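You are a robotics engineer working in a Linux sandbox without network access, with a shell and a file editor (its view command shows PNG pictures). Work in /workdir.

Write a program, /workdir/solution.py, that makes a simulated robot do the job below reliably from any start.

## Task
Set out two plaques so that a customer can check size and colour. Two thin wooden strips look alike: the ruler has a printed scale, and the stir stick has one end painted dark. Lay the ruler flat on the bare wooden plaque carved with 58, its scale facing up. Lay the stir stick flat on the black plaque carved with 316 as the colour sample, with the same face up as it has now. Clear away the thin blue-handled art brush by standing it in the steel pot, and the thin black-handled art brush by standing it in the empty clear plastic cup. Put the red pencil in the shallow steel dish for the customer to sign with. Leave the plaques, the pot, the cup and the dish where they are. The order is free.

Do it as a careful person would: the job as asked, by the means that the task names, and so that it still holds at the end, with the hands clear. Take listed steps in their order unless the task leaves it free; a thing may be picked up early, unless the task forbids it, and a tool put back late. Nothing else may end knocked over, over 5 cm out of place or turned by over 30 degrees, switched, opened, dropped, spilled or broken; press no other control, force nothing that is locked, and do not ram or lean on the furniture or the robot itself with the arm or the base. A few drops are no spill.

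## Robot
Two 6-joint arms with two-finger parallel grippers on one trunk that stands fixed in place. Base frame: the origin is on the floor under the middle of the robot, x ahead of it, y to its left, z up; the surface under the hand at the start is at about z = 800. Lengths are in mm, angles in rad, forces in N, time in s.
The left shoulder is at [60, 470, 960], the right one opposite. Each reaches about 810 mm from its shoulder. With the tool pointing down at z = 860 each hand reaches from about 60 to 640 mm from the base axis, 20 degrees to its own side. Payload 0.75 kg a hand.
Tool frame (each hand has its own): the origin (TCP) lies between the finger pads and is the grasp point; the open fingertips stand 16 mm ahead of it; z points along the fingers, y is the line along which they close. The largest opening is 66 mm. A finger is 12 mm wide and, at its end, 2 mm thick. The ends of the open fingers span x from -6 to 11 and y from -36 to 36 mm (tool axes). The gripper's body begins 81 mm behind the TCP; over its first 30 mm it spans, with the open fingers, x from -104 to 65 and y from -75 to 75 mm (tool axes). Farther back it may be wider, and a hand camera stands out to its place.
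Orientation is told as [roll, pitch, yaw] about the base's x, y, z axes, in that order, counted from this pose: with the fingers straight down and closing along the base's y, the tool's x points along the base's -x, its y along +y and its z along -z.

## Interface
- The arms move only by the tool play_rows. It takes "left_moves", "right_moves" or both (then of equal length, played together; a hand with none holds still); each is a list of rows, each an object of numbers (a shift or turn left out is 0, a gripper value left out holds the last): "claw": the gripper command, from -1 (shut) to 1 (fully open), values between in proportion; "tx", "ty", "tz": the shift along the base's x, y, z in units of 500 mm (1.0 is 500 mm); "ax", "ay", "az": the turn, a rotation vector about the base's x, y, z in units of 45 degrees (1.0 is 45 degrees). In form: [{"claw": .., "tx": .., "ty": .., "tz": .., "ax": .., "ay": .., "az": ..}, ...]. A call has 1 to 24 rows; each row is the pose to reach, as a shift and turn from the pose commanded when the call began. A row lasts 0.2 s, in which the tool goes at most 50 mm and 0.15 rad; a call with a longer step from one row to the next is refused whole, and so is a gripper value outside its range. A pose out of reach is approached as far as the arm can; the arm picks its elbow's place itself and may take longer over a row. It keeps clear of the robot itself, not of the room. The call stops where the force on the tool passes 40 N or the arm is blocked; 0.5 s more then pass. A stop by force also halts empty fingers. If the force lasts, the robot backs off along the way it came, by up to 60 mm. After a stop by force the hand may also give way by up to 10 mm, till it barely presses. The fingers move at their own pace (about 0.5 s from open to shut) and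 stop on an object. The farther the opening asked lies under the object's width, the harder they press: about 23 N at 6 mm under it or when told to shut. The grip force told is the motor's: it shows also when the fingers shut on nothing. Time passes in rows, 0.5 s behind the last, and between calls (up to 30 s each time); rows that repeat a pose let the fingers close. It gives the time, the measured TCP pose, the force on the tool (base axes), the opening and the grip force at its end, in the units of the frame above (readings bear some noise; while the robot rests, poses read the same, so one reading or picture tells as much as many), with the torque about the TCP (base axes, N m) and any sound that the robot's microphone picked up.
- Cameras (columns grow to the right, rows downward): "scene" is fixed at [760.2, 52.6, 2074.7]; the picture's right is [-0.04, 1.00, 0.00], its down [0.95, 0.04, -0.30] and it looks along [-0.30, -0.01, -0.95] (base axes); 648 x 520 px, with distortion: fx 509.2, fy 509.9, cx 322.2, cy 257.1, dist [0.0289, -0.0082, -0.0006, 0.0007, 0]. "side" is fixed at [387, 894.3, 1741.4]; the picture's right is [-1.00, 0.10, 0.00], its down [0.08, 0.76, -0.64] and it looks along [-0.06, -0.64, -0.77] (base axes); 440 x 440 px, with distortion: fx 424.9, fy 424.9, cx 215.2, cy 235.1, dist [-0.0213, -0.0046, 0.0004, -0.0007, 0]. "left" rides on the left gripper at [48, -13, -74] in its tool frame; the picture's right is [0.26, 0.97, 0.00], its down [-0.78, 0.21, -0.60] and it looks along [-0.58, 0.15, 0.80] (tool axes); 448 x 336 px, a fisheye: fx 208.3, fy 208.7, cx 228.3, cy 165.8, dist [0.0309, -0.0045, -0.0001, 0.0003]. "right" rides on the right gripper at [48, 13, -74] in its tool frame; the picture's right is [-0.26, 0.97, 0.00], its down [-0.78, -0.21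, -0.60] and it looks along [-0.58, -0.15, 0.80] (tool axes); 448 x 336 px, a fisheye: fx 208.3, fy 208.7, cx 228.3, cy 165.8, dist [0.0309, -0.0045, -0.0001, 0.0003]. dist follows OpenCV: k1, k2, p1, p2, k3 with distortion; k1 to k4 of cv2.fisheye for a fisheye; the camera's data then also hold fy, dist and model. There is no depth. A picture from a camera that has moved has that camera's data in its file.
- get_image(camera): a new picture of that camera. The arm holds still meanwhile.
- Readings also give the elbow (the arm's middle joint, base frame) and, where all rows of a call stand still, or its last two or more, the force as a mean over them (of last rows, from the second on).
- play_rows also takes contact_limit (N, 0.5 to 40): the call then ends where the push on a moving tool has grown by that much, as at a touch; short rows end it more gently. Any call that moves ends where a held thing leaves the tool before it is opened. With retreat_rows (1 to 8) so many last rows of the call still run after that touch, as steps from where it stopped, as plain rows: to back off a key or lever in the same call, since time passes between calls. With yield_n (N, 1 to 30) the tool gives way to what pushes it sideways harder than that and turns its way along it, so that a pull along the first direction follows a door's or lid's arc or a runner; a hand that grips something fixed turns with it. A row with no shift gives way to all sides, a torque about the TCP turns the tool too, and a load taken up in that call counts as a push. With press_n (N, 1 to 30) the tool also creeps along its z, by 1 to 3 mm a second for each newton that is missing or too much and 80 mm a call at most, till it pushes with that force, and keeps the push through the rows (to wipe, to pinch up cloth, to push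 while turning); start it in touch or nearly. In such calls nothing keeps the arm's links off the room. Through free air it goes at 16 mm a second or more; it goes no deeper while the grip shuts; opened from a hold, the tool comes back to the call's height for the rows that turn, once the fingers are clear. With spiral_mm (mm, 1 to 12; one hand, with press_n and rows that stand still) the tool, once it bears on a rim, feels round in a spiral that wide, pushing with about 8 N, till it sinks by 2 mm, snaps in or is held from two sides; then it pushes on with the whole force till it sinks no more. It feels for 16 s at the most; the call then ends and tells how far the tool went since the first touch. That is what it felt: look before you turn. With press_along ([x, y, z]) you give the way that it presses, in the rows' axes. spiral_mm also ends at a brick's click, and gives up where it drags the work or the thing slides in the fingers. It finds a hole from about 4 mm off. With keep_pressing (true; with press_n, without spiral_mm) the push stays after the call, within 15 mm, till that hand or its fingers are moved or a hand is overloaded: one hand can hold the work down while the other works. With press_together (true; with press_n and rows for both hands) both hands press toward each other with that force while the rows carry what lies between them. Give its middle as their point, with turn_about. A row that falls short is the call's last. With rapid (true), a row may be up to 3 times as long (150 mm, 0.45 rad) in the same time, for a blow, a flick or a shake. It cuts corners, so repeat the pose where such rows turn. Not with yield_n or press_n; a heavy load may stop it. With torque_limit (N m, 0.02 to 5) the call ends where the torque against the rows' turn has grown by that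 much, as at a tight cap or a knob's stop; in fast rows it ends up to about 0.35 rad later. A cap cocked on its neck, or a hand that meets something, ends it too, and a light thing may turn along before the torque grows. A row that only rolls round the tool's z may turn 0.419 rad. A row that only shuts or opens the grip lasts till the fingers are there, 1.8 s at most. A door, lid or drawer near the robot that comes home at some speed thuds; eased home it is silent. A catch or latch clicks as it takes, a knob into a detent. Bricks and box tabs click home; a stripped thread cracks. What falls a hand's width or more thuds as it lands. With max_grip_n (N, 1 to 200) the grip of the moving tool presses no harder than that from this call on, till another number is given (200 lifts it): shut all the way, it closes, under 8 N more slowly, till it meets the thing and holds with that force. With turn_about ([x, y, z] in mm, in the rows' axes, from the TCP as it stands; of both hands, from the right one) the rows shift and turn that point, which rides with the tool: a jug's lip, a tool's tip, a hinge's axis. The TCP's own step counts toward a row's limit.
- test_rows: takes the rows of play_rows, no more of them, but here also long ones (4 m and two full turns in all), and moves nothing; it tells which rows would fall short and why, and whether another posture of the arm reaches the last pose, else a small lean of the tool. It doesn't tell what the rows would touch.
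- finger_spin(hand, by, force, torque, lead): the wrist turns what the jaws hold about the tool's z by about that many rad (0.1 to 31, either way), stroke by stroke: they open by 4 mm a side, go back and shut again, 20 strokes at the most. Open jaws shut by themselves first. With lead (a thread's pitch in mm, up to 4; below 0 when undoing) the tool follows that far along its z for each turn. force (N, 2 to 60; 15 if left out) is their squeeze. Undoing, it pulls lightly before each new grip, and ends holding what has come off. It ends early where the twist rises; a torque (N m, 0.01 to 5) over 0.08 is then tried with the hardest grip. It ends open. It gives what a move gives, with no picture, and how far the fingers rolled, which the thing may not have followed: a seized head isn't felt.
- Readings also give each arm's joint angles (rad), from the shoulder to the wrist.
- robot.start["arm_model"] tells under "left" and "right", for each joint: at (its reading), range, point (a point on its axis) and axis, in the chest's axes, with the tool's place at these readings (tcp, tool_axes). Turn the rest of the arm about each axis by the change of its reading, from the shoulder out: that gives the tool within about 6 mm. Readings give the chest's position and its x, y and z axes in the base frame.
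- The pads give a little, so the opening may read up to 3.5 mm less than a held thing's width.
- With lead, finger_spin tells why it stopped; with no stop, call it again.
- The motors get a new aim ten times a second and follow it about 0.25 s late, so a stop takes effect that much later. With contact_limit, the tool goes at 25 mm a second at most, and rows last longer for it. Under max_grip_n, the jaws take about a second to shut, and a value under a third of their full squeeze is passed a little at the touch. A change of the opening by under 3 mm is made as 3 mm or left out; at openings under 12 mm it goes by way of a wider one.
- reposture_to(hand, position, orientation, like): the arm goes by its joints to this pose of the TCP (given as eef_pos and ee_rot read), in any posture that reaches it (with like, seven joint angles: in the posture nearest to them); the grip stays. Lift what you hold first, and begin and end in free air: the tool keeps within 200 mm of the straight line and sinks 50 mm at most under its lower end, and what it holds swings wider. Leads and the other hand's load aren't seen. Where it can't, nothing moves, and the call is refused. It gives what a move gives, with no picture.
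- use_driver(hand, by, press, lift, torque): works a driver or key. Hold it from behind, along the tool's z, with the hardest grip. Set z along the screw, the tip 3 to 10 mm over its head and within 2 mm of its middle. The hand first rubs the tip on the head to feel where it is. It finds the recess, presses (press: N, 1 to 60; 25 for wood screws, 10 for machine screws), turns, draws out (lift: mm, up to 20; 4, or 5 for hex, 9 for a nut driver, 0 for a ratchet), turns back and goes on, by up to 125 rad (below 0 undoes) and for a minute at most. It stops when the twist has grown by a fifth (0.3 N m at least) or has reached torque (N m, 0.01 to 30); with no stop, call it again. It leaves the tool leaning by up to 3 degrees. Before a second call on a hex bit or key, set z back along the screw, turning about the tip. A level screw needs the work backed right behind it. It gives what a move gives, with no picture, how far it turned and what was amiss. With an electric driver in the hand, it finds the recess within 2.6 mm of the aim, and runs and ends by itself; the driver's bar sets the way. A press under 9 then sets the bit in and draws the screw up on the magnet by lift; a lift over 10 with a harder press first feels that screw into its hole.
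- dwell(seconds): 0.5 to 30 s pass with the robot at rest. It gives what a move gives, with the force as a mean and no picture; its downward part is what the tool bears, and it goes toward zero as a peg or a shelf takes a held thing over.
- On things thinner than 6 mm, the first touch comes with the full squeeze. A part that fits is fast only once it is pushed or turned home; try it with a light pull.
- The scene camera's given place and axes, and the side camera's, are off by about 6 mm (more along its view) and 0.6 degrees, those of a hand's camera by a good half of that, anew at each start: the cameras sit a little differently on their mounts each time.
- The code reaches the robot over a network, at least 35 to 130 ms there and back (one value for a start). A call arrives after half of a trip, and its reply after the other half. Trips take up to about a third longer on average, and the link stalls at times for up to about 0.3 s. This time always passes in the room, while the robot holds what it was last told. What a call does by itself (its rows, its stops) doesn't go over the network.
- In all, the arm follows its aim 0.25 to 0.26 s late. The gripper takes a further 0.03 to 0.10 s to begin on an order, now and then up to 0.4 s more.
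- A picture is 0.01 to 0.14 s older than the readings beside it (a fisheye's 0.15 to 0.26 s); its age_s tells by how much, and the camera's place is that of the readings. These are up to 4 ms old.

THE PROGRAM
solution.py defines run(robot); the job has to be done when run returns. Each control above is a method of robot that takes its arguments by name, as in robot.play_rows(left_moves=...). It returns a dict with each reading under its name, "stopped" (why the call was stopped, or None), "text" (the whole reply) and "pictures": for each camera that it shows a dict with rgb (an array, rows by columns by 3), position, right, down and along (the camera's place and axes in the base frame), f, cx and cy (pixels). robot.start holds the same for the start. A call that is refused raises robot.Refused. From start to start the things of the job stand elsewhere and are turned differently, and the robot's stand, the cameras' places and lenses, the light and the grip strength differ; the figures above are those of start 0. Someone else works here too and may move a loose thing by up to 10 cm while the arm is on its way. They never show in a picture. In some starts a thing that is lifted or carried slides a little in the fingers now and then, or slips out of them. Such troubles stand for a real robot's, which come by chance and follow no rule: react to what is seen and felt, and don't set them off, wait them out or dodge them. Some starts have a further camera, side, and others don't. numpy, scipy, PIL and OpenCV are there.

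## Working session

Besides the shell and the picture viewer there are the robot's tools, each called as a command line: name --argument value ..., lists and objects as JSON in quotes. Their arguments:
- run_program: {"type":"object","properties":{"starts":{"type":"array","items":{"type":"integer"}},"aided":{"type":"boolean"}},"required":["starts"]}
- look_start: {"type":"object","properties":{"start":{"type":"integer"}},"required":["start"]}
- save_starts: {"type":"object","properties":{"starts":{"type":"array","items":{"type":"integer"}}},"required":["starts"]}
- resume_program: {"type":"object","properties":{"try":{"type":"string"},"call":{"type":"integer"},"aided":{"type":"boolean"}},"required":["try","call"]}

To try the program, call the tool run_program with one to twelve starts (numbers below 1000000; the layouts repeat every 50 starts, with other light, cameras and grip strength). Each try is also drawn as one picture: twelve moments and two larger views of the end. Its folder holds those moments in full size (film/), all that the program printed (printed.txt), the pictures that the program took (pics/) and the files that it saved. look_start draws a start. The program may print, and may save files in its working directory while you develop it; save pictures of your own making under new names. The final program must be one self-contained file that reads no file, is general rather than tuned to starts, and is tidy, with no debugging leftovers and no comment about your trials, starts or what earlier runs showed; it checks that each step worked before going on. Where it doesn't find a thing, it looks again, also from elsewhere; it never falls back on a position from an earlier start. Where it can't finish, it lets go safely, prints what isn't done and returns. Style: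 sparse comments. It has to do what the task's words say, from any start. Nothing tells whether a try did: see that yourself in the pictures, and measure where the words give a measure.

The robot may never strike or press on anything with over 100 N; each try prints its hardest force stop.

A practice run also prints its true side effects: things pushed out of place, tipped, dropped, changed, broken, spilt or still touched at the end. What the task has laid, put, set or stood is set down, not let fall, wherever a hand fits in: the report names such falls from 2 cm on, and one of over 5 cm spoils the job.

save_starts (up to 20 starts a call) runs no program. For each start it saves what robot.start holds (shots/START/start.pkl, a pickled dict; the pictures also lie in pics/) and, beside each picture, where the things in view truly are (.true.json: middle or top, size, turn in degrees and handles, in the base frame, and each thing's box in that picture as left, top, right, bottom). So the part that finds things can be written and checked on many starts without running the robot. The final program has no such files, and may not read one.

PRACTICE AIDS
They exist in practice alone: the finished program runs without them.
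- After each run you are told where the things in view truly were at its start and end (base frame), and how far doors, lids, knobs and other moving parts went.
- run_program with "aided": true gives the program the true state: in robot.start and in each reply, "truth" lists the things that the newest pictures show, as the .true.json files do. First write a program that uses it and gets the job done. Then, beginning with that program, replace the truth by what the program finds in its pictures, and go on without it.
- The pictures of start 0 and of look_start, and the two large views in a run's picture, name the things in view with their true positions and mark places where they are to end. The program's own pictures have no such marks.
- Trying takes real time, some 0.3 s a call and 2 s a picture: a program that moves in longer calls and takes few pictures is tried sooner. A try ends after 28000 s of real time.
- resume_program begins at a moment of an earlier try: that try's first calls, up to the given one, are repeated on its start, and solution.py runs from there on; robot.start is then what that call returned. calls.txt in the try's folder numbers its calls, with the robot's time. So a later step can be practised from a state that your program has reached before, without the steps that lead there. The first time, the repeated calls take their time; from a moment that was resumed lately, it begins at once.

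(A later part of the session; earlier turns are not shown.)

```bash
cd /workdir; sed -n 1240,1851p solution.py
```

```text
        fine_gaps = self.gaps(fine, (thing, touching))
        if touching is None:
            fine_gaps = np.minimum(fine_gaps, fine[..., 2] - TABLE)
        idle, idle_radii = self.world.arm(other(hand))
        bulk_gaps = np.minimum.reduce([
            self.gaps(bulk, [thing]), bulk[..., 2] - TABLE,
            (norm(bulk[..., None, :] - idle[idle_radii > 22]) - idle_radii[idle_radii > 22]).min(-1) - 15])
        return np.minimum((fine_gaps - fine_radii).min(-1), (bulk_gaps - radii[big]).min(-1) - 3)

    def bed(self, thing):
        """The plaque on which a thing lies flat, or else the thing itself."""
        plaques = [under for under in self.world.known() if getattr(under, "jagged", 0) and thing.pose.R[2, 2] > 0.995
                   and thing.pose.p[2] > TABLE + under.height - 3 and under.distance(thing.pose.p) < 10]
        return plaques[0] if plaques else thing

    def descent_cost(self, hand, thing, tools, opening):
        steps = tools[:, None].shifted(np.outer([0, 12, 30, 60, HOVER], UP))
        gap = self.clearance(hand, joints_for(hand, steps), opening, thing, touching=self.bed(thing)).min(-1)
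        efforts = self.effort(hand, steps)
        possible = np.isfinite(efforts[:, 3]) & (lowest_tip(tools, opening) > TABLE - 2)
        return crowding(gap) + efforts[:, 0] + np.where(possible, 0, np.inf)

    def delivery_cost(self, hand, thing, target, tool, grip, entry):
        way_in = tool.shifted(np.outer(np.linspace(0, 1, 6), entry))
        way_out = tool.shifted(np.outer([0, -25, -50], tool.R[:, 2]))
        gap = min(self.clearance(hand, joints_for(hand, way_in), thing.width, thing, grip, target).min(),
                  self.clearance(hand, joints_for(hand, way_out), jaw_gap(thing) + 10, thing, touching=target).min())
        return crowding(gap - 4) + 0.5 * self.effort(hand, way_in).max() + 0.1 * self.effort(hand, way_out).max()

    def deliveries(self, hand, thing, target, holds, costs):
        """The cheapest plan that takes one of these grasps on to the target."""
        poses, entries, goal_costs = goals(thing, target)
        tools = (target.pose @ poses)[None] @ holds[:, None]
        swing = np.abs(joints_for(hand, tools) - joints_for(hand, thing.pose @ holds)[:, None])[..., 3:].sum(-1)
        total = costs[:, None] + goal_costs + self.effort(hand, tools) + 0.25 * swing
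        best = None
        for index in np.argsort(total, axis=None)[:500]:
            i, j = np.unravel_index(index, total.shape)
            if total[i, j] >= (best.cost if best else np.inf):
                break
            entry = target.pose.R @ entries[j]
            cost = total[i, j] + self.delivery_cost(hand, thing, target, tools[i, j], holds[i].inverse(), entry)
            if cost < (best.cost if best else np.inf):
                best = Plan(cost, hand, thing, target, holds[i], poses[j], entries[j])
        return best

    def direct(self, thing, target):
        holds, costs = grasps(thing, target)
        costs += self.rng.uniform(0, 3, len(costs)) * max(self.setbacks[thing] - 1, 0)
        plans = []
        for hand in SIDE:
            usable = np.flatnonzero(np.isfinite(self.effort(hand, thing.pose @ holds)))
            if len(usable):
                total = costs[usable] + self.descent_cost(hand, thing, thing.pose @ holds[usable], jaw_gap(thing))
                plans.append(self.deliveries(hand, thing, target, holds[usable], total))
        return cheapest(plans)

    def onward(self, hand, target):
        """The plan for a thing that is already in the hand."""
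        holds = stack([self.world.grip(hand).inverse()])
        return self.deliveries(hand, self.world.held[hand], target, holds, np.zeros(1))

    def free_spots(self, thing, top):
        """Empty places on the table for the thing, each as a target, with the room around it."""
        x, y, yaw = combinations(np.arange(260, 521, 30), np.arange(-560, 561, 30), np.radians(np.arange(0, 360, 30)))
        poses = Pose(vectors(x, y, TABLE), rot_z(yaw))
        points = poses.place(thing.balls()[0][::2])
        room = np.minimum(self.gaps(points, [thing]), top.room(thing)[top.cell(points)]).min(-1)
        return poses[room > 14], room[room > 14]

    def turn_over(self, thing, target):
        """The plan that turns a strip over, end for end, where it lies on the table."""
        plans = []
        for hand, end, turn in itertools.product(SIDE, (-1, 1), (0, np.pi)):
            grasp = grasp_at(end * (thing.length / 2 - 13), 0.2 * end * np.cos(turn), turn)
            tools = thing.pose @ somersault(thing, grasp)
            gap = self.clearance(hand, joints_for(hand, tools), jaw_gap(thing), thing, touching=thing).min()
            swept = thing.pose.place(vectors(end * (thing.length / 2 + np.array([10, 50, 90])), 0, [20, 60, 100]))
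            cost = (self.descent_cost(hand, thing, stack([thing.pose @ grasp]), jaw_gap(thing))[0]
                    + self.effort(hand, tools).max() + crowding(gap - 3)
                    + crowding(self.gaps(swept, [thing]).min() - 15))
            if np.isfinite(cost) and thing.pose.p[2] < TABLE + 1:
                plans.append(Plan(cost, hand, thing, target, grasp, means="turn"))
        return cheapest(plans)

    def next_step(self, thing, target):
        return self.turn_over(thing, target) if thing.overturned else self.direct(thing, target)

    def relay(self, thing, target, top):
        """The first leg of the cheapest way to the target by way of a free spot on the table."""
        poses, room = self.free_spots(thing, top)
        holds, costs = grasps(thing, target)
        nearest = min(SIDE, key=lambda hand: norm(shoulder(hand) - target.pose.p))
        first = min(SIDE, key=lambda hand: norm(shoulder(hand) - thing.pose.p))
        easiest = np.argsort(costs)[:4]
        rough = (self.effort(nearest, poses[:, None] @ holds[easiest]) + costs[easiest]).min(-1)
        rough += (np.maximum(norm(poses.p - shoulder(first)) - 540, 0) / 25) ** 2 + (np.maximum(50 - room, 0) / 12) ** 2
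        rough += thing.overturned * (np.maximum(norm(poses.p - shoulder(nearest)) - 420, 0) / 20) ** 2
        best = None
        for index in np.argsort(rough + norm(poses.p - thing.pose.p) / 300)[:25]:
            leg = self.direct(thing, table_spot(poses[index]))
            with supposing(thing, poses[index]):
                rest = leg and self.next_step(thing, target)
            if rest:
                leg.cost += rest.cost + (max(50 - room[index], 0) / 12) ** 2 + 10
                best = cheapest([best, leg])
                if best.cost < 20:
                    break
        return best

    def drag(self, thing, target):
        """The plan that pulls a strip clear with the shut fingertips, where there is no room to grip it."""
        start, plans = Pose([*thing.pose.p[:2], TABLE], rot_z(thing.pose.yaw)), []
        turn, pitch = combinations((0, np.pi), (-0.2, 0, 0.2))
        R = start.R @ rot_z(turn) @ rot_y(pitch) @ DOWN
        tools = Pose(thing.pose.place(thing.height * UP) - R @ FINGERTIP, R)
        costs = {hand: self.descent_cost(hand, thing, tools, 0) + (pitch / 0.1) ** 2 for hand in SIDE}
        hand = min(SIDE, key=lambda hand: costs[hand].min())
        for x, y in combinations((-45, 0, 45), (-40, -22, 0, 22, 40)).T:
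            end = start @ Pose([x, y, 0], np.eye(3))
            gaps = self.gaps(stack([start] + between(start, end, 10)).place(thing.balls()[0]), [thing]).min(-1)
            with supposing(thing, end):
                rest = min(gaps) > min(gaps[0] - 1, 4) and end.p[0] > 265 and self.direct(thing, target)
            if rest and np.isfinite(costs[hand].min()):
                press = thing.pose.inverse() @ tools[costs[hand].argmin()]
                cost = costs[hand].min() + rest.cost + np.hypot(x, y) / 15 + 25
                plans.append(Plan(cost, hand, thing, target, press, end, end.p - start.p, "drag"))
        return cheapest(plans)

    def plan(self, thing, target, top):
        plan = self.next_step(thing, target)
        if not plan or plan.cost > 14:
            plan = cheapest([plan, self.relay(thing, target, top)])
        if not plan and isinstance(thing, Slab) and not self.direct(thing, target):
            plan = self.drag(thing, target)
        return plan

    def route(self, hand, end, opening):
        """Tool poses that lead to the end through free air, as low as is safe."""
        world = self.world
        start, thing = world.tool(hand), world.held[hand]
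        best, lowest = None, np.inf
        for rise in (None, 0, 25, 55, 90, 130, 180, 240, 300):
            stops = [end]
            if rise is not None:
                up, over = (raised(hand, pose, max(start.p[2], end.p[2]) + rise) for pose in (start, end))
                stops = between(start, up, 40) + [over] + between(over, end, 40)
            joints = sweep(hand, joints_for(hand, stack([start] + stops)), 14, 0.08)
            gaps = self.clearance(hand, joints, opening, thing, thing and world.grip(hand))
            cost = ((np.maximum(28 - gaps, 0) / 10) ** 4).sum() / 4 + (rise or 0) / 25 + 0.3 * (rise is not None)
            if cost < lowest and gaps.min() > min(3, gaps[0] - 2, gaps[-1] - 2) and joints[:, 4].min() > 0.15:
                best, lowest = stops, cost
        if best is None:
            raise Setback("no free way")
        return best


# ---------------------------------------------------------------- moving an arm

LIGHT_PUSH, BARE_TOUCH = 4, 1
ROW_UNITS = np.repeat([500, np.pi / 4], 3)


def read_pose(reply, hand):
    return Pose(reply[f"{hand}_eef_pos"], Rotation.from_euler("xyz", reply[f"{hand}_ee_rot"]).as_matrix() @ DOWN)


class Arm:
    """Takes the tool to true poses, making up for the joints' offsets, sag and friction."""

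    def __init__(self, robot, world, hand):
        self.robot, self.world, self.hand = robot, world, hand
        self.way = np.zeros(6)
        self.read(robot.start)

    def read(self, reply):
        self.squeezing = reply[f"{self.hand}_grip_force"] > 5
        self.world.openings[self.hand] = reply[f"{self.hand}_opening"]
        self.world.moved(self.hand, read_pose(reply, self.hand))

    @property
    def tool(self):
        return self.world.tool(self.hand)

    @property
    def opening(self):
        return self.world.openings[self.hand]

    def command_for(self, joints):
        """Each joint trails its command the way it last went, and the shoulder gives under the arm's weight."""
        load = norm((skeleton(self.hand, joints)[1] - shoulder(self.hand))[:2]) / 400
        friction = np.array([0.16, 0.35 + 0.65 * load, 0.36, 0.13, 0.16, 0.16])
        return joints + np.radians(self.way * friction - [0, 1.4 * load, 0, 0, 0, 0])

    def play(self, commands, opening=None, push=0, **options):
        """Plays joint angles as rows; the first stands for the pose commanded so far."""
        if push:
            options.update(press_n=push, press_along=[0, 0, -1])
        tools = tool_at(self.hand, np.array(commands))
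        for first in range(0, len(commands) - 1, 24):
            twists = [tools[first].twist_to(tool) / ROW_UNITS for tool in tools[first + 1:first + 25]]
            rows = [dict(zip(("tx", "ty", "tz", "ax", "ay", "az"), twist.tolist())) for twist in twists]
            if opening is not None:
                rows[0]["claw"] = float(np.clip(opening / 33 - 1, -1, 1))
            try:
                reply = self.robot.play_rows(**{f"{self.hand}_moves": rows}, **options)
            except self.robot.Refused as refusal:
                raise Setback(f"the {self.hand} arm refused a move: {refusal}") from refusal
            self.read(reply)
            stopped = reply["stopped"] or ("a pose was out of reach" if "out of reach" in reply["text"] else "")
            thing = self.world.held[self.hand]
            if thing and (self.opening < 0.45 * thing.width or "left the tool" in stopped):
                self.world.held[self.hand] = None
                raise Setback(f"the {thing.name} slipped out of the fingers")
            if stopped:
                raise Setback(f"the {self.hand} arm did not finish a move ({stopped})")

    def follow(self, poses, step=20, opening=None, push=0):
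        joints = self.world.joints(self.hand)
        stops = [self.command_for(joints)]
        for pose in poses:
            aim = np.clip(self.world.reading_for(self.hand, pose), *JOINT_ENDS)
            self.way = np.where(np.abs(aim - joints) > 0.003, np.sign(aim - joints), self.way)
            stops.append(self.command_for(aim))
            joints = aim
        self.play([stops[0], *sweep(self.hand, stops, step, step / 330), stops[-1]], opening, push)

    def stay(self, rows, opening=None, push=0, **options):
        self.play([self.world.joints(self.hand)] * (rows + 1), opening, push, **options)

    def slide(self, pose, step=20):
        self.follow(between(self.tool, pose, 30), step)

    def is_at(self, pose, tolerance):
        twist = self.tool.twist_to(pose)
        return (norm(twist[:2]) < tolerance and abs(twist[2]) < 1.5 * tolerance and norm(twist[3:]) < tolerance / 110)

    def settle(self, pose, tolerance, tries=5):
        for _ in range(tries):
            if not self.is_at(pose, tolerance):
                self.slide(pose)

    def touch(self, pose):
        """Goes down to the pose and feels on until the fingertips bear lightly."""
        self.follow([pose.shifted(1.5 * UP)], step=6)
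        for _ in range(4):
            before = self.tool.p[2]
            self.stay(4, push=LIGHT_PUSH)
            if before - self.tool.p[2] < 1:
                break

    def set_opening(self, opening, push=0):
        self.stay(3, opening, push)

    def grip(self):
        """Shuts the jaws; the fingertips may catch on the table on the way, which halts them."""
        for _ in range(3):
            with contextlib.suppress(Setback):
                return self.set_opening(0, BARE_TOUCH)
        raise Setback(f"the {self.hand} fingers do not shut")

    @contextlib.contextmanager
    def loose_grip(self):
        """Holds so lightly that the load pivots between the fingertips under its own weight."""
        try:
            self.stay(3, 0, max_grip_n=1.5)
            yield
        finally:
            self.stay(5, 0, max_grip_n=200)


# ---------------------------------------------------------------- the job

TARGETS = {"ruler": "bare plaque", "stir stick": "black plaque", "pencil": "dish",
           "blue brush": "pot", "black brush": "cup"}
LOOKOUTS = [(hand, Pose([x, -y * SIDE[hand], 1090], DOWN)) for x, y in ((280, 400), (330, 150)) for hand in SIDE]
MOST_SETBACKS, MOST_ROUNDS = 9, 50


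class Job:
    def __init__(self, robot):
        self.robot = robot
        views = {hand: View(robot.start["pictures"][hand]) for hand in SIDE}
        self.world = World({hand: read_pose(robot.start, hand).inverse() @ view.pose for hand, view in views.items()})
        self.things = self.world.things
        self.targets = {self.things[name]: self.things[target] for name, target in TARGETS.items()}
< truncated lines 287-300 >
...moved(camera, view.pose @ self.world.mounts[camera].inverse())
        return view

    def look(self, camera):
        return self.world.look(camera, self.picture(camera))

    def find(self, things, camera, view, top, shown, least=0.35):
        """Searches a picture for the things and checks their outlines; those that aren't there lose their pose."""
        found = top.long_things([thing for thing in things if not isinstance(thing, Vessel)], shown)
        found.update({thing.name: top.vessel(thing, shown) for thing in things if isinstance(thing, Vessel)})
        for thing in things:
            score, *place = found[thing.name]
            thing.pose, thing.settled = None, False
            if score > least:
                self.world.put(thing, place, self.world.seat(thing, place) if thing in self.handled else FLAT)
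        seen = self.world.look(camera, view) if things else None
        for thing in things:
            needed = 0.75 if camera in SIDE else 0.45 if found[thing.name][0] < 0.7 else 0.2
            if seen[thing.name].refutes(needed, 8):
                thing.pose = None

    def remember(self, thing, view):
        """Keeps the last picture from before a thing was handled, and the cells where it has lain since."""
        if thing not in self.handled or thing not in self.records:
            self.records[thing] = view, False
        earlier, footprint = self.records[thing]
        self.records[thing] = earlier, footprint | (thing.distance(self.top.points(TABLE + 3)) < 10)

    def trace(self, thing, view):
        """Tells from what has changed since a thing's record whether it is in its place now, or where else."""
        target, now, laid, share = self.targets[thing], self.top.view, thing.settled, 0
        earlier, footprint = self.records[thing]
        if target.pose:
            poses = target.pose @ target.resting_poses(thing)
            inner, outer = (now.changes(earlier, poses.place(thing.balls()[0][4:] * [1, width, 1])).mean(-1)
                            for width in (0.6, 1.4))
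            share, resting = inner.max(), poses[(inner + outer).argmax()]
        if share < 0.6 or not laid or thing not in self.in_place:
            shown = np.maximum(now.changes(earlier, self.top.points(TABLE + 3)), footprint)
            for done in self.targets:
                if done.settled and done is not thing:
                    shown *= done.distance(self.top.points(done.pose.p[2])) > 12
            self.find([thing], "scene", view, self.top, shown, 0.8 if laid and share >= 0.6 else 0.35)
        if share < 0.6 or thing.pose and not thing.settled and not target.holds(thing):
            self.in_place.discard(thing)
            return
        self.in_place.add(thing)
        if laid or isinstance(thing, Rod) or self.planner.setbacks[thing] > 3:
            thing.pose, thing.settled = resting, True
        else:
            # A strip that fell onto its plaque is taken up again. The search tells best how it lies lengthwise.
            if thing.pose:
                found = resting.inverse() @ thing.pose
                resting = resting @ Pose([found.p[0], 0, 0], rot_z(np.pi * (found.R[0, 0] < 0)))
            self.world.put(thing, [*resting.p[:2], resting.yaw], Pose(resting.p * UP, np.eye(3)))

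    def survey(self):
        """Brings what is known of every thing up to date, with the arms out of the scene camera's way."""
        self.park()
        world, view = self.world, self.picture("scene")
        seen = world.look("scene", view)
        self.top = TopView(world.true_view("scene", view))
        astray = [thing for thing in [*self.targets.values(), *self.targets]
                  if not is_there(seen, thing, 0.7 if thing in self.targets else 0.45)]
        for axis, name in enumerate(("near edge", "side edge")):
            border = None if self.things[name].pose else self.top.border(axis)
            if border:
                world.put(self.things[name], border[0])
                self.things[name].length = border[1]
        self.find([thing for thing in astray if thing not in self.records], "scene", view, self.top, self.top.seen)
        # Rods first, as a strip may have come to rest on one.
        for thing in sorted(astray, key=lambda thing: isinstance(thing, Slab)):
            if thing in self.records:
                self.trace(thing, view)
        for thing in self.targets:
            if thing.pose and not thing.settled and thing.seat.p[2] < TABLE + 1:
                self.remember(thing, view)
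        if set(self.lost()) - self.sought:
            self.look_around()
        self.sought = set(self.lost())

    def lost(self):
        return [thing for thing in [*self.targets.values(), *self.targets] if not thing.pose]

    def find_from(self, hand, view, things):
        """Searches the table below a hand's camera, leaving out what other things cover."""
        top = TopView(self.world.true_view(hand, view))
        points, eye = top.points(TABLE).reshape(-1, 3), top.view.pose.p
        rays = unit(points - eye)
        shown = self.world.sight(hand, top.view)(points) & (rays[:, 2] < -0.55)
        for known in self.world.known():
            if known not in things:
                shown[shown] = np.isinf(known.crossing(eye, rays[shown]))
        self.find(things, hand, view, top, ndimage.binary_erosion(shown.reshape(top.seen.shape), iterations=2), 0.5)

    def look_around(self):
        for hand, lookout in LOOKOUTS:
            if self.lost():
                self.travel(self.arms[hand], lookout, 66)
                view = self.picture(hand)
                self.world.look(hand, view)
                self.find_from(hand, view, self.lost())
                self.park()

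    def confirm(self, hand, thing):
        view = self.picture(hand)
        state = self.world.state()
        if not is_there(self.world.look_at(hand, view, thing), thing, 0.6):
            self.world.restore(state)
            if self.planner.setbacks[thing] and self.arms[hand].tool.p[2] > TABLE + HOVER / 2:
                self.find_from(hand, view, [thing])
            raise Setback(f"the {thing.name} is not where it was")
        return self.world.true_view(hand, view)

    def check_face(self, hand, thing, view):
        if thing.printed and thing.shows_print(view, self.world.sight(hand, view)) == thing.overturned:
            thing.overturned = not thing.overturned
            raise Setback(f"the {thing.name} lies with its scale {'down' if thing.overturned else 'up'}")

    def check_grip(self, hand, seen):
        """The marks along a rod may be too faint to see, so their absence counts only once."""
        thing = self.world.held[hand]
        slid = isinstance(thing, Rod) and thing not in self.regripped and seen[thing.name, "ends"].refutes(0.25, 3)
        if slid or seen[thing.name, "sides"].refutes(0.5, 5) or self.world.swing(hand) > 0.2:
            self.regripped.add(thing)
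            raise Setback(f"the {thing.name} has shifted in the fingers")

    def check_delivery(self, hand, target):
        seen = self.look(hand)
        if target in self.targets.values():
            self.check_grip(hand, seen)
            if seen[target.name].refutes(0.35, 15) or self.look("scene")[target.name].refutes(0.35, 6):
                raise Setback(f"the {target.name} is not where it was")

    # ------------------------------------------------------------ moving

    def travel(self, arm, pose, opening=None):
        stops = self.planner.route(arm.hand, pose, max(arm.opening, opening or 0))
        arm.follow(stops, 28 if self.world.held[arm.hand] else 42, opening)

    def cross_high(self, arm, end):
        """Goes up and across to above the end, so that a load that swings down in the fingers catches on nothing."""
        for pose in (arm.tool, end):
            self.travel(arm, raised(arm.hand, pose, TABLE + 290))

    def park(self):
        for hand, arm in self.arms.items():
            if not arm.is_at(PARKED[hand], 30) and not self.world.held[hand]:
                self.travel(arm, PARKED[hand], 66)

    def approach(self, plan, opening):
        """Comes down on a thing step by step, looking at it on the way, until the fingertips touch."""
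        arm, thing = self.arms[plan.hand], plan.thing

        def above(height):
            return (thing.pose @ plan.grasp).shifted(height * UP)

        if plan.hand not in self.practised:
            self.travel(arm, raised(plan.hand, above(0), TABLE + 220), jaw_gap(thing))
            self.confirm(plan.hand, thing)
            self.practised.add(plan.hand)
        self.travel(arm, raised(plan.hand, above(0), above(HOVER).p[2]), opening)
        self.confirm(plan.hand, thing)
        arm.settle(above(35), 4)
        for _ in range(3):
            arm.settle(above(11), 1.3)
            view = self.confirm(plan.hand, thing)
            if arm.is_at(above(11), 2.2):
                break
        self.check_face(plan.hand, thing, view)
        self.handled.add(thing)
        self.in_place.discard(thing)
        arm.touch(above(0))

    def drag(self, plan):
        arm = self.arms[plan.hand]
        self.approach(plan, 0)
        arm.follow(between(arm.tool, arm.tool.shifted(plan.entry), 10), step=4, push=LIGHT_PUSH)
        arm.slide(arm.tool.shifted(45 * UP), 10)

    def pick(self, plan):
        arm, thing = self.arms[plan.hand], plan.thing
        self.approach(plan, jaw_gap(thing))
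        arm.grip()
        if not 0.45 * thing.width < arm.opening < thing.width + 4:
            raise Setback(f"the fingers did not get hold of the {thing.name}")
        self.world.loosen(self.planner.bed(thing).name, [6, 6, 0.02])
        self.world.take(plan.hand, thing)
        self.taken_at[plan.hand] = arm.tool
        arm.slide(arm.tool.shifted(35 * UP), 10)
        self.look(plan.hand)

    def turn_over(self, plan):
        arm, thing = self.arms[plan.hand], plan.thing
        way = list(thing.pose @ somersault(thing, plan.grasp))
        self.pick(plan)
        with arm.loose_grip():
            arm.follow(way[:3])
        arm.follow(way[3:])
        thing.overturned = False
        self.let_go(arm)

    def deliver(self, plan):
        hand, thing, target = plan.hand, plan.thing, plan.target
        arm, world = self.arms[hand], self.world

        def on_way(share):
            return target.pose @ plan.goal.shifted(share * plan.entry) @ world.grip(hand).inverse()

        if isinstance(thing, Rod):
            self.cross_high(arm, on_way(1))
        if isinstance(target, Vessel):
            self.check_grip(hand, self.look(hand))
        self.travel(arm, on_way(1))
        self.check_delivery(hand, target)
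        if isinstance(target, Vessel):
            arm.settle(on_way(1), 3)
            arm.settle(on_way(0.4), 3)
            self.check_delivery(hand, target)
            arm.settle(on_way(0.12), 2, tries=3)
            arm.settle(on_way(0), 2.5, tries=2)
        else:
            jutting = max(0, TABLE + target.height + 1 - lowest_tip(on_way(0), thing.width))
            arm.settle(on_way(0.4).shifted(jutting * UP), 3)
            arm.settle(on_way(0).shifted(jutting * UP), 1.5, tries=3)
        thing.settled = target in self.targets.values()
        self.let_go(arm)

    def let_go(self, arm):
        thing, self.world.held[arm.hand] = self.world.held[arm.hand], None
        if not thing.settled:
            place = [*thing.pose.p[:2], thing.pose.yaw]
            self.world.put(thing, place, self.world.seat(thing, place))
        arm.set_opening(thing.width + (11 if isinstance(thing, Slab) else 20))
        arm.slide(arm.tool.shifted(-50 * arm.tool.R[:, 2]), 12)

    def put_back(self):
        """Lays what a hand still holds down where it was taken from."""
        for hand, arm in self.arms.items():
            if self.world.held[hand]:
                place = self.taken_at[hand]
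                self.cross_high(arm, place)
                self.travel(arm, place.shifted(35 * UP))
                arm.settle(place.shifted(14 * UP), 3)
                arm.settle(place.shifted(2.5 * UP), 1.5, tries=3)
                self.let_go(arm)

    def back_off(self):
        """After a setback: frees the fingers of whatever they have caught, and lifts the hands."""
        for hand, arm in self.arms.items():
            if arm.tool.p[2] < TABLE + 250:
                if not self.world.held[hand] and arm.opening > 2:
                    arm.set_opening(arm.opening + 10 * arm.squeezing)
                arm.slide(raised(hand, arm.tool, arm.tool.p[2] + 60), 10)

    # ------------------------------------------------------------ deciding

    def next_plan(self):
        planner = self.planner
        waiting = [thing for thing, target in self.targets.items()
                   if thing.pose and target.pose and not thing.settled and planner.setbacks[thing] < MOST_SETBACKS]
        plans = []
        for thing in sorted(waiting, key=lambda thing: planner.setbacks[thing] // 3):
            plans.append(planner.plan(thing, self.targets[thing], self.top))
            if plans[-1] and plans[-1].cost < 22:
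                break
        if waiting and not any(plans) and planner.platform_front == PLATFORM_FRONT:
            # The cameras' errors can make a thing seem nearer to the platform than it is.
            planner.platform_front -= 10
            return self.next_plan()
        return cheapest(plans)

    def carry(self, plan):
        self.pick(plan)
        onward = self.planner.onward(plan.hand, plan.target)
        if not onward:
            raise Setback(f"the {plan.thing.name} cannot be taken on as it lies in the fingers")
        self.deliver(onward)

    def work(self):
        for _ in range(MOST_ROUNDS):
            plan = None
            try:
                self.put_back()
                self.survey()
                plan = self.next_plan()
                if not plan:
                    break
                {"carry": self.carry, "drag": self.drag, "turn": self.turn_over}[plan.means](plan)
            except (Setback, np.linalg.LinAlgError) as setback:
                print(f"Trying again: {setback}.")
                self.planner.setbacks[plan and plan.thing] += 1
                with contextlib.suppress(Setback):
                    self.back_off()

    def wind_up(self):
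        for step in (self.put_back, self.back_off, self.park):
            with contextlib.suppress(Setback):
                step()


def is_there(seen, thing, share):
    outline, ends = seen[thing.name], seen[thing.name, "ends"]
    return outline.confirms(share - 0.15 * ends.confirms(0.8, 3), 8) and not ends.refutes(0.25, 3)


def run(robot):
    job = Job(robot)
    job.work()
    job.wind_up()
    for thing, target in job.targets.items():
        if thing not in job.in_place or thing.overturned:
            print(f"Not done: the {thing.name} is not in its place at the {target.name}.")
```

run_program --starts '[3016,3025,3031,3032,3033,3034,3035,3036,3037,3038,3039,3040]'

```text
start 3016: the program ran to its end; ended at 202 s after 138 calls; force stops 0; side effects: none; picture: runs/048_start3016/film.png
truly, at the start (base frame, mm): ruler middle [377.0, -378.0, 801.0], turned -90.0 degrees; bare plaque middle [514.0, -384.0, 809.0], turned 94.0 degrees; stir stick middle [392.0, 126.0, 802.0], turned 95.0 degrees; black plaque middle [510.0, 110.0, 809.0], turned -90.0 degrees; art brush middle [222.0, 259.0, 805.0], turned 89.0 degrees; brush pot middle [400.0, -110.0, 852.0], turned -90.0 degrees; art brush middle [302.0, -449.0, 805.0], turned 106.0 degrees; mixing cup middle [264.0, -130.0, 843.0], turned 129.0 degrees; pencil middle [265.0, 38.0, 804.0], turned -139.0 degrees; steel parts dish middle [310.0, 477.0, 820.0], turned -83.0 degrees
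truly, at the end (base frame, mm): ruler middle [514.0, -400.0, 821.0], turned -86.0 degrees; bare plaque middle [514.0, -384.0, 809.0], turned 94.0 degrees; stir stick middle [511.0, 112.0, 821.0], turned 90.0 degrees; black plaque middle [510.0, 110.0, 809.0], turned -90.0 degrees; art brush middle [400.0, -137.0, 899.0], turned -91.0 degrees; brush pot middle [400.0, -110.0, 852.0], turned -90.0 degrees; art brush middle [236.0, -101.0, 890.0], turned 133.0 degrees; mixing cup middle [264.0, -130.0, 843.0], turned 129.0 degrees; pencil middle [275.0, 497.0, 834.0], turned -30.0 degrees; steel parts dish middle [310.0, 477.0, 820.0], turned -83.0 degrees

start 3025: the program ran to its end; ended at 242 s after 158 calls; force stops 0; side effects: none; picture: runs/048_start3025/film.png
truly, at the start (base frame, mm): ruler middle [493.0, -442.0, 801.0], turned 84.0 degrees; bare plaque middle [610.0, -350.0, 809.0], turned -90.0 degrees; stir stick middle [470.0, 140.0, 802.0], turned -90.0 degrees; black plaque middle [610.0, 110.0, 809.0], turned -90.0 degrees; art brush middle [392.0, 130.0, 805.0], turned -71.0 degrees; brush pot middle [500.0, -110.0, 852.0], turned -90.0 degrees; art brush middle [316.0, -421.0, 805.0], turned 87.0 degrees; mixing cup middle [363.0, -206.0, 843.0], turned 144.0 degrees; pencil middle [351.0, -104.0, 804.0], turned 177.0 degrees; steel parts dish middle [535.0, 416.0, 820.0], turned -73.0 degrees
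truly, at the end (base frame, mm): ruler middle [609.0, -349.0, 821.0], turned 90.0 degrees; bare plaque middle [610.0, -350.0, 809.0], turned -90.0 degrees; stir stick middle [600.0, 136.0, 821.0], turned -90.0 degrees; black plaque middle [610.0, 110.0, 809.0], turned -90.0 degrees; art brush middle [526.0, -116.0, 899.0], turned -13.0 degrees; brush pot middle [500.0, -110.0, 852.0], turned -90.0 degrees; art brush middle [323.0, -204.0, 890.0], turned 177.0 degrees; mixing cup middle [364.0, -206.0, 843.0], turned 144.0 degrees; pencil middle [514.0, 386.0, 833.0], turned -122.0 degrees; steel parts dish middle [535.0, 416.0, 820.0], turned -73.0 degrees
truly, parts that move: right table drawer slides from 0 (shut) to 320 (open) mm: 0 at the start, 0 to 0 on the way, 0 at the end; middle table drawer slides from 0 (shut) to 320 (open) mm: 0 at the start, 0 to 0 on the way, 0 at the end

start 3031: the program ran to its end; ended at 230 s after 155 calls; force stops 0; side effects: none; picture: runs/048_start3031/film.png
truly, at the start (base frame, mm): ruler middle [420.0, -420.0, 801.0], turned -90.0 degrees; bare plaque middle [560.0, -400.0, 809.0], turned -90.0 degrees; stir stick middle [429.0, 56.0, 802.0], turned 78.0 degrees; black plaque middle [560.0, 61.0, 809.0], turned -90.0 degrees; art brush middle [347.0, 219.0, 805.0], turned -93.0 degrees; brush pot middle [450.0, -160.0, 852.0], turned -90.0 degrees; art brush middle [309.0, -541.0, 805.0], turned 125.0 degrees; mixing cup middle [315.0, -291.0, 843.0], turned -145.0 degrees; pencil middle [314.0, -42.0, 804.0], turned 97.0 degrees; steel parts dish middle [462.0, 369.0, 820.0], turned -178.0 degrees
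truly, at the end (base frame, mm): ruler middle [560.0, -395.0, 821.0], turned -90.0 degrees; bare plaque middle [560.0, -400.0, 809.0], turned -90.0 degrees; stir stick middle [551.0, 82.0, 821.0], turned 90.0 degrees; black plaque middle [560.0, 61.0, 809.0], turned -90.0 degrees; art brush middle [471.0, -176.0, 899.0], turned -40.0 degrees; brush pot middle [450.0, -160.0, 852.0], turned -90.0 degrees; art brush middle [275.0, -278.0, 890.0], turned 163.0 degrees; mixing cup middle [315.0, -291.0, 843.0], turned -145.0 degrees; pencil middle [427.0, 389.0, 834.0], turned 151.0 degrees; steel parts dish middle [462.0, 369.0, 820.0], turned -178.0 degrees

start 3032: the program ran to its end; ended at 253 s after 161 calls; force stops 0; side effects: none; picture: runs/048_start3032/film.png
truly, at the start (base frame, mm): ruler middle [457.0, -462.0, 801.0], turned -90.0 degrees; bare plaque middle [598.0, -464.0, 809.0], turned 90.0 degrees; stir stick middle [420.0, 90.0, 802.0], turned -90.0 degrees; black plaque middle [571.0, 64.0, 809.0], turned -91.0 degrees; art brush middle [307.0, 231.0, 805.0], turned 53.0 degrees; brush pot middle [434.0, -131.0, 852.0], turned 62.0 degrees; art brush middle [339.0, -528.0, 805.0], turned 99.0 degrees; mixing cup middle [286.0, -256.0, 843.0], turned -121.0 degrees; pencil middle [291.0, -91.0, 804.0], turned -120.0 degrees; steel parts dish middle [474.0, 444.0, 820.0], turned 8.0 degrees
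truly, at the end (base frame, mm): ruler middle [596.0, -463.0, 821.0], turned -90.0 degrees; bare plaque middle [598.0, -464.0, 809.0], turned 90.0 degrees; stir stick middle [561.0, 88.0, 821.0], turned -91.0 degrees; black plaque middle [570.0, 65.0, 809.0], turned -91.0 degrees; art brush middle [456.0, -146.0, 899.0], turned -31.0 degrees; brush pot middle [434.0, -131.0, 852.0], turned 62.0 degrees; art brush middle [246.0, -258.0, 890.0], turned -177.0 degrees; mixing cup middle [287.0, -256.0, 843.0], turned -121.0 degrees; pencil middle [464.0, 481.0, 833.0], turned -76.0 degrees; steel parts dish middle [474.0, 444.0, 820.0], turned 8.0 degrees
Trying again: the pencil is not where it was.

start 3033: the program ran to its end; ended at 237 s after 151 calls; force stops 0; side effects: none; picture: runs/048_start3033/film.png
truly, at the start (base frame, mm): ruler middle [431.0, -362.0, 801.0], turned -84.0 degrees; bare plaque middle [587.0, -456.0, 809.0], turned -82.0 degrees; stir stick middle [429.0, 170.0, 802.0], turned -94.0 degrees; black plaque middle [560.0, 111.0, 809.0], turned -90.0 degrees; art brush middle [317.0, 147.0, 805.0], turned -99.0 degrees; brush pot middle [490.0, -153.0, 852.0], turned -93.0 degrees; art brush middle [334.0, -490.0, 805.0], turned 66.0 degrees; mixing cup middle [300.0, -215.0, 843.0], turned -34.0 degrees; pencil middle [309.0, -24.0, 804.0], turned -151.0 degrees; steel parts dish middle [420.0, 463.0, 820.0], turned 48.0 degrees
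truly, at the end (base frame, mm): ruler middle [587.0, -464.0, 821.0], turned -82.0 degrees; bare plaque middle [587.0, -456.0, 809.0], turned -82.0 degrees; stir stick middle [557.0, 131.0, 821.0], turned -89.0 degrees; black plaque middle [567.0, 109.0, 809.0], turned -90.0 degrees; art brush middle [516.0, -154.0, 899.0], turned 2.0 degrees; brush pot middle [490.0, -153.0, 852.0], turned -93.0 degrees; art brush middle [260.0, -216.0, 890.0], turned 180.0 degrees; mixing cup middle [301.0, -215.0, 843.0], turned -34.0 degrees; pencil middle [431.0, 504.0, 834.0], turned -105.0 degrees; steel parts dish middle [420.0, 463.0, 820.0], turned 48.0 degrees
Trying again: the stir stick slipped out of the fingers.

start 3034: the program ran to its end; ended at 250 s after 166 calls; force stops 1, the hardest at 40 N; side effects: none; picture: runs/048_start3034/film.png
truly, at the start (base frame, mm): ruler middle [420.0, -370.0, 801.0], turned -90.0 degrees; bare plaque middle [632.0, -386.0, 809.0], turned 84.0 degrees; stir stick middle [387.0, 143.0, 802.0], turned -90.0 degrees; black plaque middle [560.0, 110.0, 809.0], turned -90.0 degrees; art brush middle [312.0, 224.0, 805.0], turned 108.0 degrees; brush pot middle [489.0, -161.0, 852.0], turned 178.0 degrees; art brush middle [298.0, -478.0, 805.0], turned -120.0 degrees; mixing cup middle [300.0, -211.0, 843.0], turned 137.0 degrees; pencil middle [320.0, -44.0, 804.0], turned -74.0 degrees; steel parts dish middle [392.0, 451.0, 820.0], turned -166.0 degrees
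truly, at the end (base frame, mm): ruler middle [623.0, -384.0, 821.0], turned -97.0 degrees; bare plaque middle [632.0, -386.0, 809.0], turned 84.0 degrees; stir stick middle [553.0, 113.0, 821.0], turned -90.0 degrees; black plaque middle [560.0, 110.0, 809.0], turned -90.0 degrees; art brush middle [513.0, -173.0, 899.0], turned -28.0 degrees; brush pot middle [489.0, -161.0, 852.0], turned 178.0 degrees; art brush middle [300.0, -252.0, 890.0], turned -92.0 degrees; mixing cup middle [300.0, -210.0, 843.0], turned 137.0 degrees; pencil middle [354.0, 459.0, 834.0], turned -14.0 degrees; steel parts dish middle [392.0, 451.0, 820.0], turned -166.0 degrees

start 3035: the program ran to its end; ended at 317 s after 200 calls; force stops 0; side effects: none; picture: runs/048_start3035/film.png
truly, at the start (base frame, mm): ruler middle [420.0, -370.0, 801.0], turned -90.0 degrees; bare plaque middle [592.0, -417.0, 809.0], turned 114.0 degrees; stir stick middle [430.0, 115.0, 802.0], turned -89.0 degrees; black plaque middle [560.0, 110.0, 809.0], turned -90.0 degrees; art brush middle [290.0, 238.0, 805.0], turned 117.0 degrees; brush pot middle [450.0, -110.0, 852.0], turned -90.0 degrees; art brush middle [350.0, -488.0, 805.0], turned -114.0 degrees; mixing cup middle [278.0, -202.0, 843.0], turned 98.0 degrees; pencil middle [312.0, -34.0, 804.0], turned 50.0 degrees; steel parts dish middle [410.0, 449.0, 820.0], turned 166.0 degrees
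truly, at the end (base frame, mm): ruler middle [592.0, -418.0, 821.0], turned -66.0 degrees; bare plaque middle [592.0, -417.0, 809.0], turned 114.0 degrees; stir stick middle [552.0, 110.0, 821.0], turned -90.0 degrees; black plaque middle [560.0, 110.0, 809.0], turned -90.0 degrees; art brush middle [472.0, -124.0, 899.0], turned -29.0 degrees; brush pot middle [450.0, -110.0, 852.0], turned -90.0 degrees; art brush middle [287.0, -241.0, 890.0], turned -77.0 degrees; mixing cup middle [278.0, -201.0, 843.0], turned 98.0 degrees; pencil middle [376.0, 465.0, 833.0], turned -30.0 degrees; steel parts dish middle [410.0, 449.0, 820.0], turned 166.0 degrees
Trying again: the pencil is not where it was.

start 3036: the program ran to its end; ended at 264 s after 169 calls; force stops 0; side effects: none; picture: runs/048_start3036/film.png
truly, at the start (base frame, mm): ruler middle [480.0, -497.0, 801.0], turned -103.0 degrees; bare plaque middle [610.0, -350.0, 809.0], turned -90.0 degrees; stir stick middle [469.0, 95.0, 802.0], turned 71.0 degrees; black plaque middle [610.0, 110.0, 809.0], turned -90.0 degrees; art brush middle [429.0, 340.0, 805.0], turned -153.0 degrees; brush pot middle [500.0, -110.0, 852.0], turned -90.0 degrees; art brush middle [329.0, -480.0, 805.0], turned 98.0 degrees; mixing cup middle [380.0, -190.0, 843.0], turned -90.0 degrees; pencil middle [311.0, -45.0, 804.0], turned 99.0 degrees; steel parts dish middle [504.0, 514.0, 820.0], turned -90.0 degrees; right table drawer middle [510.0, -255.0, 701.0], slid to 0.0 (shut 0.0, open 320.0)
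truly, at the end (base frame, mm): ruler middle [610.0, -347.0, 821.0], turned -90.0 degrees; bare plaque middle [610.0, -350.0, 809.0], turned -90.0 degrees; stir stick middle [602.0, 133.0, 821.0], turned 90.0 degrees; black plaque middle [610.0, 111.0, 809.0], turned -90.0 degrees; art brush middle [526.0, -116.0, 899.0], turned -12.0 degrees; brush pot middle [500.0, -110.0, 852.0], turned -90.0 degrees; art brush middle [340.0, -180.0, 890.0], turned 167.0 degrees; mixing cup middle [381.0, -190.0, 843.0], turned -90.0 degrees; pencil middle [467.0, 522.0, 833.0], turned 165.0 degrees; steel parts dish middle [504.0, 514.0, 820.0], turned -90.0 degrees
truly, parts that move: right table drawer slides from 0 (shut) to 320 (open) mm: 0 at the start, 0 to 0 on the way, 0 at the end; middle table drawer slides from 0 (shut) to 320 (open) mm: 0 at the start, 0 to 0 on the way, 0 at the end
Trying again: the stir stick slipped out of the fingers.

start 3037: the program ran to its end; ended at 193 s after 128 calls; force stops 0; side effects: none; picture: runs/048_start3037/film.png
truly, at the start (base frame, mm): ruler middle [489.0, -380.0, 801.0], turned 96.0 degrees; bare plaque middle [628.0, -343.0, 809.0], turned 86.0 degrees; stir stick middle [468.0, 162.0, 802.0], turned -98.0 degrees; black plaque middle [610.0, 160.0, 809.0], turned -90.0 degrees; art brush middle [352.0, 333.0, 805.0], turned -94.0 degrees; brush pot middle [500.0, -60.0, 852.0], turned -90.0 degrees; art brush middle [387.0, -462.0, 805.0], turned -116.0 degrees; mixing cup middle [361.0, -146.0, 843.0], turned 169.0 degrees; pencil middle [375.0, 10.0, 804.0], turned -111.0 degrees; steel parts dish middle [496.0, 508.0, 820.0], turned 114.0 degrees
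truly, at the end (base frame, mm): ruler middle [617.0, -344.0, 821.0], turned 86.0 degrees; bare plaque middle [628.0, -343.0, 809.0], turned 86.0 degrees; stir stick middle [601.0, 174.0, 821.0], turned -90.0 degrees; black plaque middle [610.0, 161.0, 809.0], turned -90.0 degrees; art brush middle [509.0, -84.0, 899.0], turned -73.0 degrees; brush pot middle [500.0, -59.0, 852.0], turned -89.0 degrees; art brush middle [373.0, -185.0, 891.0], turned -74.0 degrees; mixing cup middle [361.0, -146.0, 843.0], turned 169.0 degrees; pencil middle [481.0, 542.0, 833.0], turned -61.0 degrees; steel parts dish middle [496.0, 508.0, 820.0], turned 114.0 degrees
truly, parts that move: right table drawer slides from 0 (shut) to 320 (open) mm: 0 at the start, 0 to 0 on the way, 0 at the end; middle table drawer slides from 0 (shut) to 320 (open) mm: 0 at the start, 0 to 0 on the way, 0 at the end

start 3038: the program ran to its end; ended at 240 s after 152 calls; force stops 0; side effects: none; picture: runs/048_start3038/film.png
truly, at the start (base frame, mm): ruler middle [452.0, -426.0, 801.0], turned 92.0 degrees; bare plaque middle [560.0, -400.0, 809.0], turned -90.0 degrees; stir stick middle [420.0, 90.0, 802.0], turned -90.0 degrees; black plaque middle [560.0, 61.0, 809.0], turned -90.0 degrees; art brush middle [360.0, 119.0, 805.0], turned 88.0 degrees; brush pot middle [450.0, -160.0, 852.0], turned -90.0 degrees; art brush middle [406.0, -570.0, 805.0], turned -87.0 degrees; mixing cup middle [332.0, -262.0, 843.0], turned -71.0 degrees; pencil middle [260.0, 25.0, 804.0], turned -91.0 degrees; steel parts dish middle [383.0, 443.0, 820.0], turned 130.0 degrees
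truly, at the end (base frame, mm): ruler middle [560.0, -399.0, 821.0], turned 90.0 degrees; bare plaque middle [560.0, -400.0, 809.0], turned -90.0 degrees; stir stick middle [550.0, 83.0, 821.0], turned -90.0 degrees; black plaque middle [560.0, 61.0, 809.0], turned -90.0 degrees; art brush middle [470.0, -177.0, 899.0], turned -41.0 degrees; brush pot middle [450.0, -160.0, 852.0], turned -90.0 degrees; art brush middle [330.0, -303.0, 890.0], turned -93.0 degrees; mixing cup middle [332.0, -261.0, 843.0], turned -71.0 degrees; pencil middle [351.0, 461.0, 833.0], turned -30.0 degrees; steel parts dish middle [383.0, 443.0, 820.0], turned 130.0 degrees

start 3039: the program ran to its end; ended at 233 s after 152 calls; force stops 0; side effects: none; picture: runs/048_start3039/film.png
truly, at the start (base frame, mm): ruler middle [453.0, -509.0, 801.0], turned -82.0 degrees; bare plaque middle [587.0, -403.0, 809.0], turned -95.0 degrees; stir stick middle [470.0, 90.0, 802.0], turned -90.0 degrees; black plaque middle [610.0, 61.0, 809.0], turned -90.0 degrees; art brush middle [423.0, 155.0, 805.0], turned -101.0 degrees; brush pot middle [463.0, -109.0, 852.0], turned -5.0 degrees; art brush middle [343.0, -438.0, 805.0], turned -67.0 degrees; mixing cup middle [330.0, -166.0, 843.0], turned -97.0 degrees; pencil middle [327.0, 30.0, 804.0], turned -63.0 degrees; steel parts dish middle [489.0, 445.0, 820.0], turned -41.0 degrees
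truly, at the end (base frame, mm): ruler middle [586.0, -405.0, 821.0], turned -95.0 degrees; bare plaque middle [587.0, -403.0, 809.0], turned -95.0 degrees; stir stick middle [593.0, 79.0, 821.0], turned -90.0 degrees; black plaque middle [610.0, 61.0, 809.0], turned -90.0 degrees; art brush middle [489.0, -114.0, 899.0], turned -14.0 degrees; brush pot middle [463.0, -109.0, 852.0], turned -5.0 degrees; art brush middle [343.0, -205.0, 890.0], turned -74.0 degrees; mixing cup middle [330.0, -166.0, 843.0], turned -97.0 degrees; pencil middle [453.0, 456.0, 833.0], turned -15.0 degrees; steel parts dish middle [489.0, 445.0, 820.0], turned -40.0 degrees
truly, parts that move: right table drawer slides from 0 (shut) to 320 (open) mm: 0 at the start, 0 to 0 on the way, 0 at the end; middle table drawer slides from 0 (shut) to 320 (open) mm: 0 at the start, 0 to 0 on the way, 0 at the end

start 3040: the program ran to its end; ended at 210 s after 138 calls; force stops 0; side effects: none; picture: runs/048_start3040/film.png
truly, at the start (base frame, mm): ruler middle [470.0, -370.0, 801.0], turned -90.0 degrees; bare plaque middle [585.0, -373.0, 809.0], turned 87.0 degrees; stir stick middle [470.0, 140.0, 802.0], turned -90.0 degrees; black plaque middle [610.0, 110.0, 809.0], turned -90.0 degrees; art brush middle [323.0, 330.0, 805.0], turned -87.0 degrees; brush pot middle [485.0, -64.0, 852.0], turned 176.0 degrees; art brush middle [302.0, -489.0, 805.0], turned 90.0 degrees; mixing cup middle [365.0, -195.0, 843.0], turned 119.0 degrees; pencil middle [385.0, 136.0, 804.0], turned 73.0 degrees; steel parts dish middle [517.0, 448.0, 820.0], turned 13.0 degrees
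truly, at the end (base frame, mm): ruler middle [586.0, -380.0, 821.0], turned -93.0 degrees; bare plaque middle [585.0, -373.0, 809.0], turned 87.0 degrees; stir stick middle [604.0, 132.0, 821.0], turned -90.0 degrees; black plaque middle [610.0, 110.0, 809.0], turned -90.0 degrees; art brush middle [492.0, -89.0, 899.0], turned -77.0 degrees; brush pot middle [485.0, -64.0, 852.0], turned 176.0 degrees; art brush middle [331.0, -171.0, 890.0], turned 145.0 degrees; mixing cup middle [365.0, -195.0, 843.0], turned 119.0 degrees; pencil middle [508.0, 484.0, 834.0], turned 105.0 degrees; steel parts dish middle [517.0, 448.0, 820.0], turned 13.0 degrees
truly, parts that move: right table drawer slides from 0 (shut) to 320 (open) mm: 0 at the start, 0 to 0 on the way, 0 at the end; middle table drawer slides from 0 (shut) to 320 (open) mm: 0 at the start, 0 to 0 on the way, 0 at the end
```

```bash
cd /workdir; export OMP_NUM_THREADS=1; cat dev/ends.py; ls runs/048_start3016 runs/048_start3016/film; python dev/ends.py runs/048_start30{16,25,31,32,33,34,35,36,37,38,39,40}; ls -la view/ends.png
```

```text
import sys,glob,json,cv2,numpy as np
sys.path.insert(0,'/workdir/dev')
from sol import View,vectors
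def top(f,cell=2.0):
    c=json.load(open(f[:-4]+'.json')); c['rgb']=cv2.imread(f); v=View(c)
    x,y=np.meshgrid(np.arange(170,800,cell),np.arange(-680,680,cell),indexing='ij')
    return np.clip(v.colours(v.project(vectors(x,y,820))),0,255).astype(np.uint8)
out=[]
for a in sys.argv[1:]:
    f=a if a.endswith('.png') else sorted(glob.glob(f'/workdir/runs/{a}/pics/*_scene.png'))[-1]
    im=top(f); cv2.putText(im,f.split('/')[-3][4:]+' '+f.split('/')[-1][:3],(4,16),0,.6,(0,255,255),2); out.append(im)
out+=[out[0]*0]*(len(out)%2)
cv2.imwrite('/workdir/view/ends.png',np.vstack([np.hstack(out[i:i+2]) for i in range(0,len(out),2)]))
runs/048_start3016:
calls.txt
film
film.png
pics
printed.txt
solution.py

runs/048_start3016/film:
00_0s.png
01_17s.png
02_33s.png
03_52s.png
04_65s.png
05_84s.png
06_101s.png
07_116s.png
08_141s.png
09_163s.png
10_189s.png
11_202s.png
-rw-r--r-- 1 agent agent 1047896 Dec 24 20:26 view/ends.pngTraceback (most recent call last):
  File "/workdir/dev/ends.py", line 10, in <module>
    f=a if a.endswith('.png') else sorted(glob.glob(f'/workdir/runs/{a}/pics/*_scene.png'))[-1]
                                   ~~~~~~~~~~~~~~~~~~~~~~~~~~~~~~~~~~~~~~~~~~~~~~~~~~~~~~~~^^^^
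IndexError: list index out of range
```

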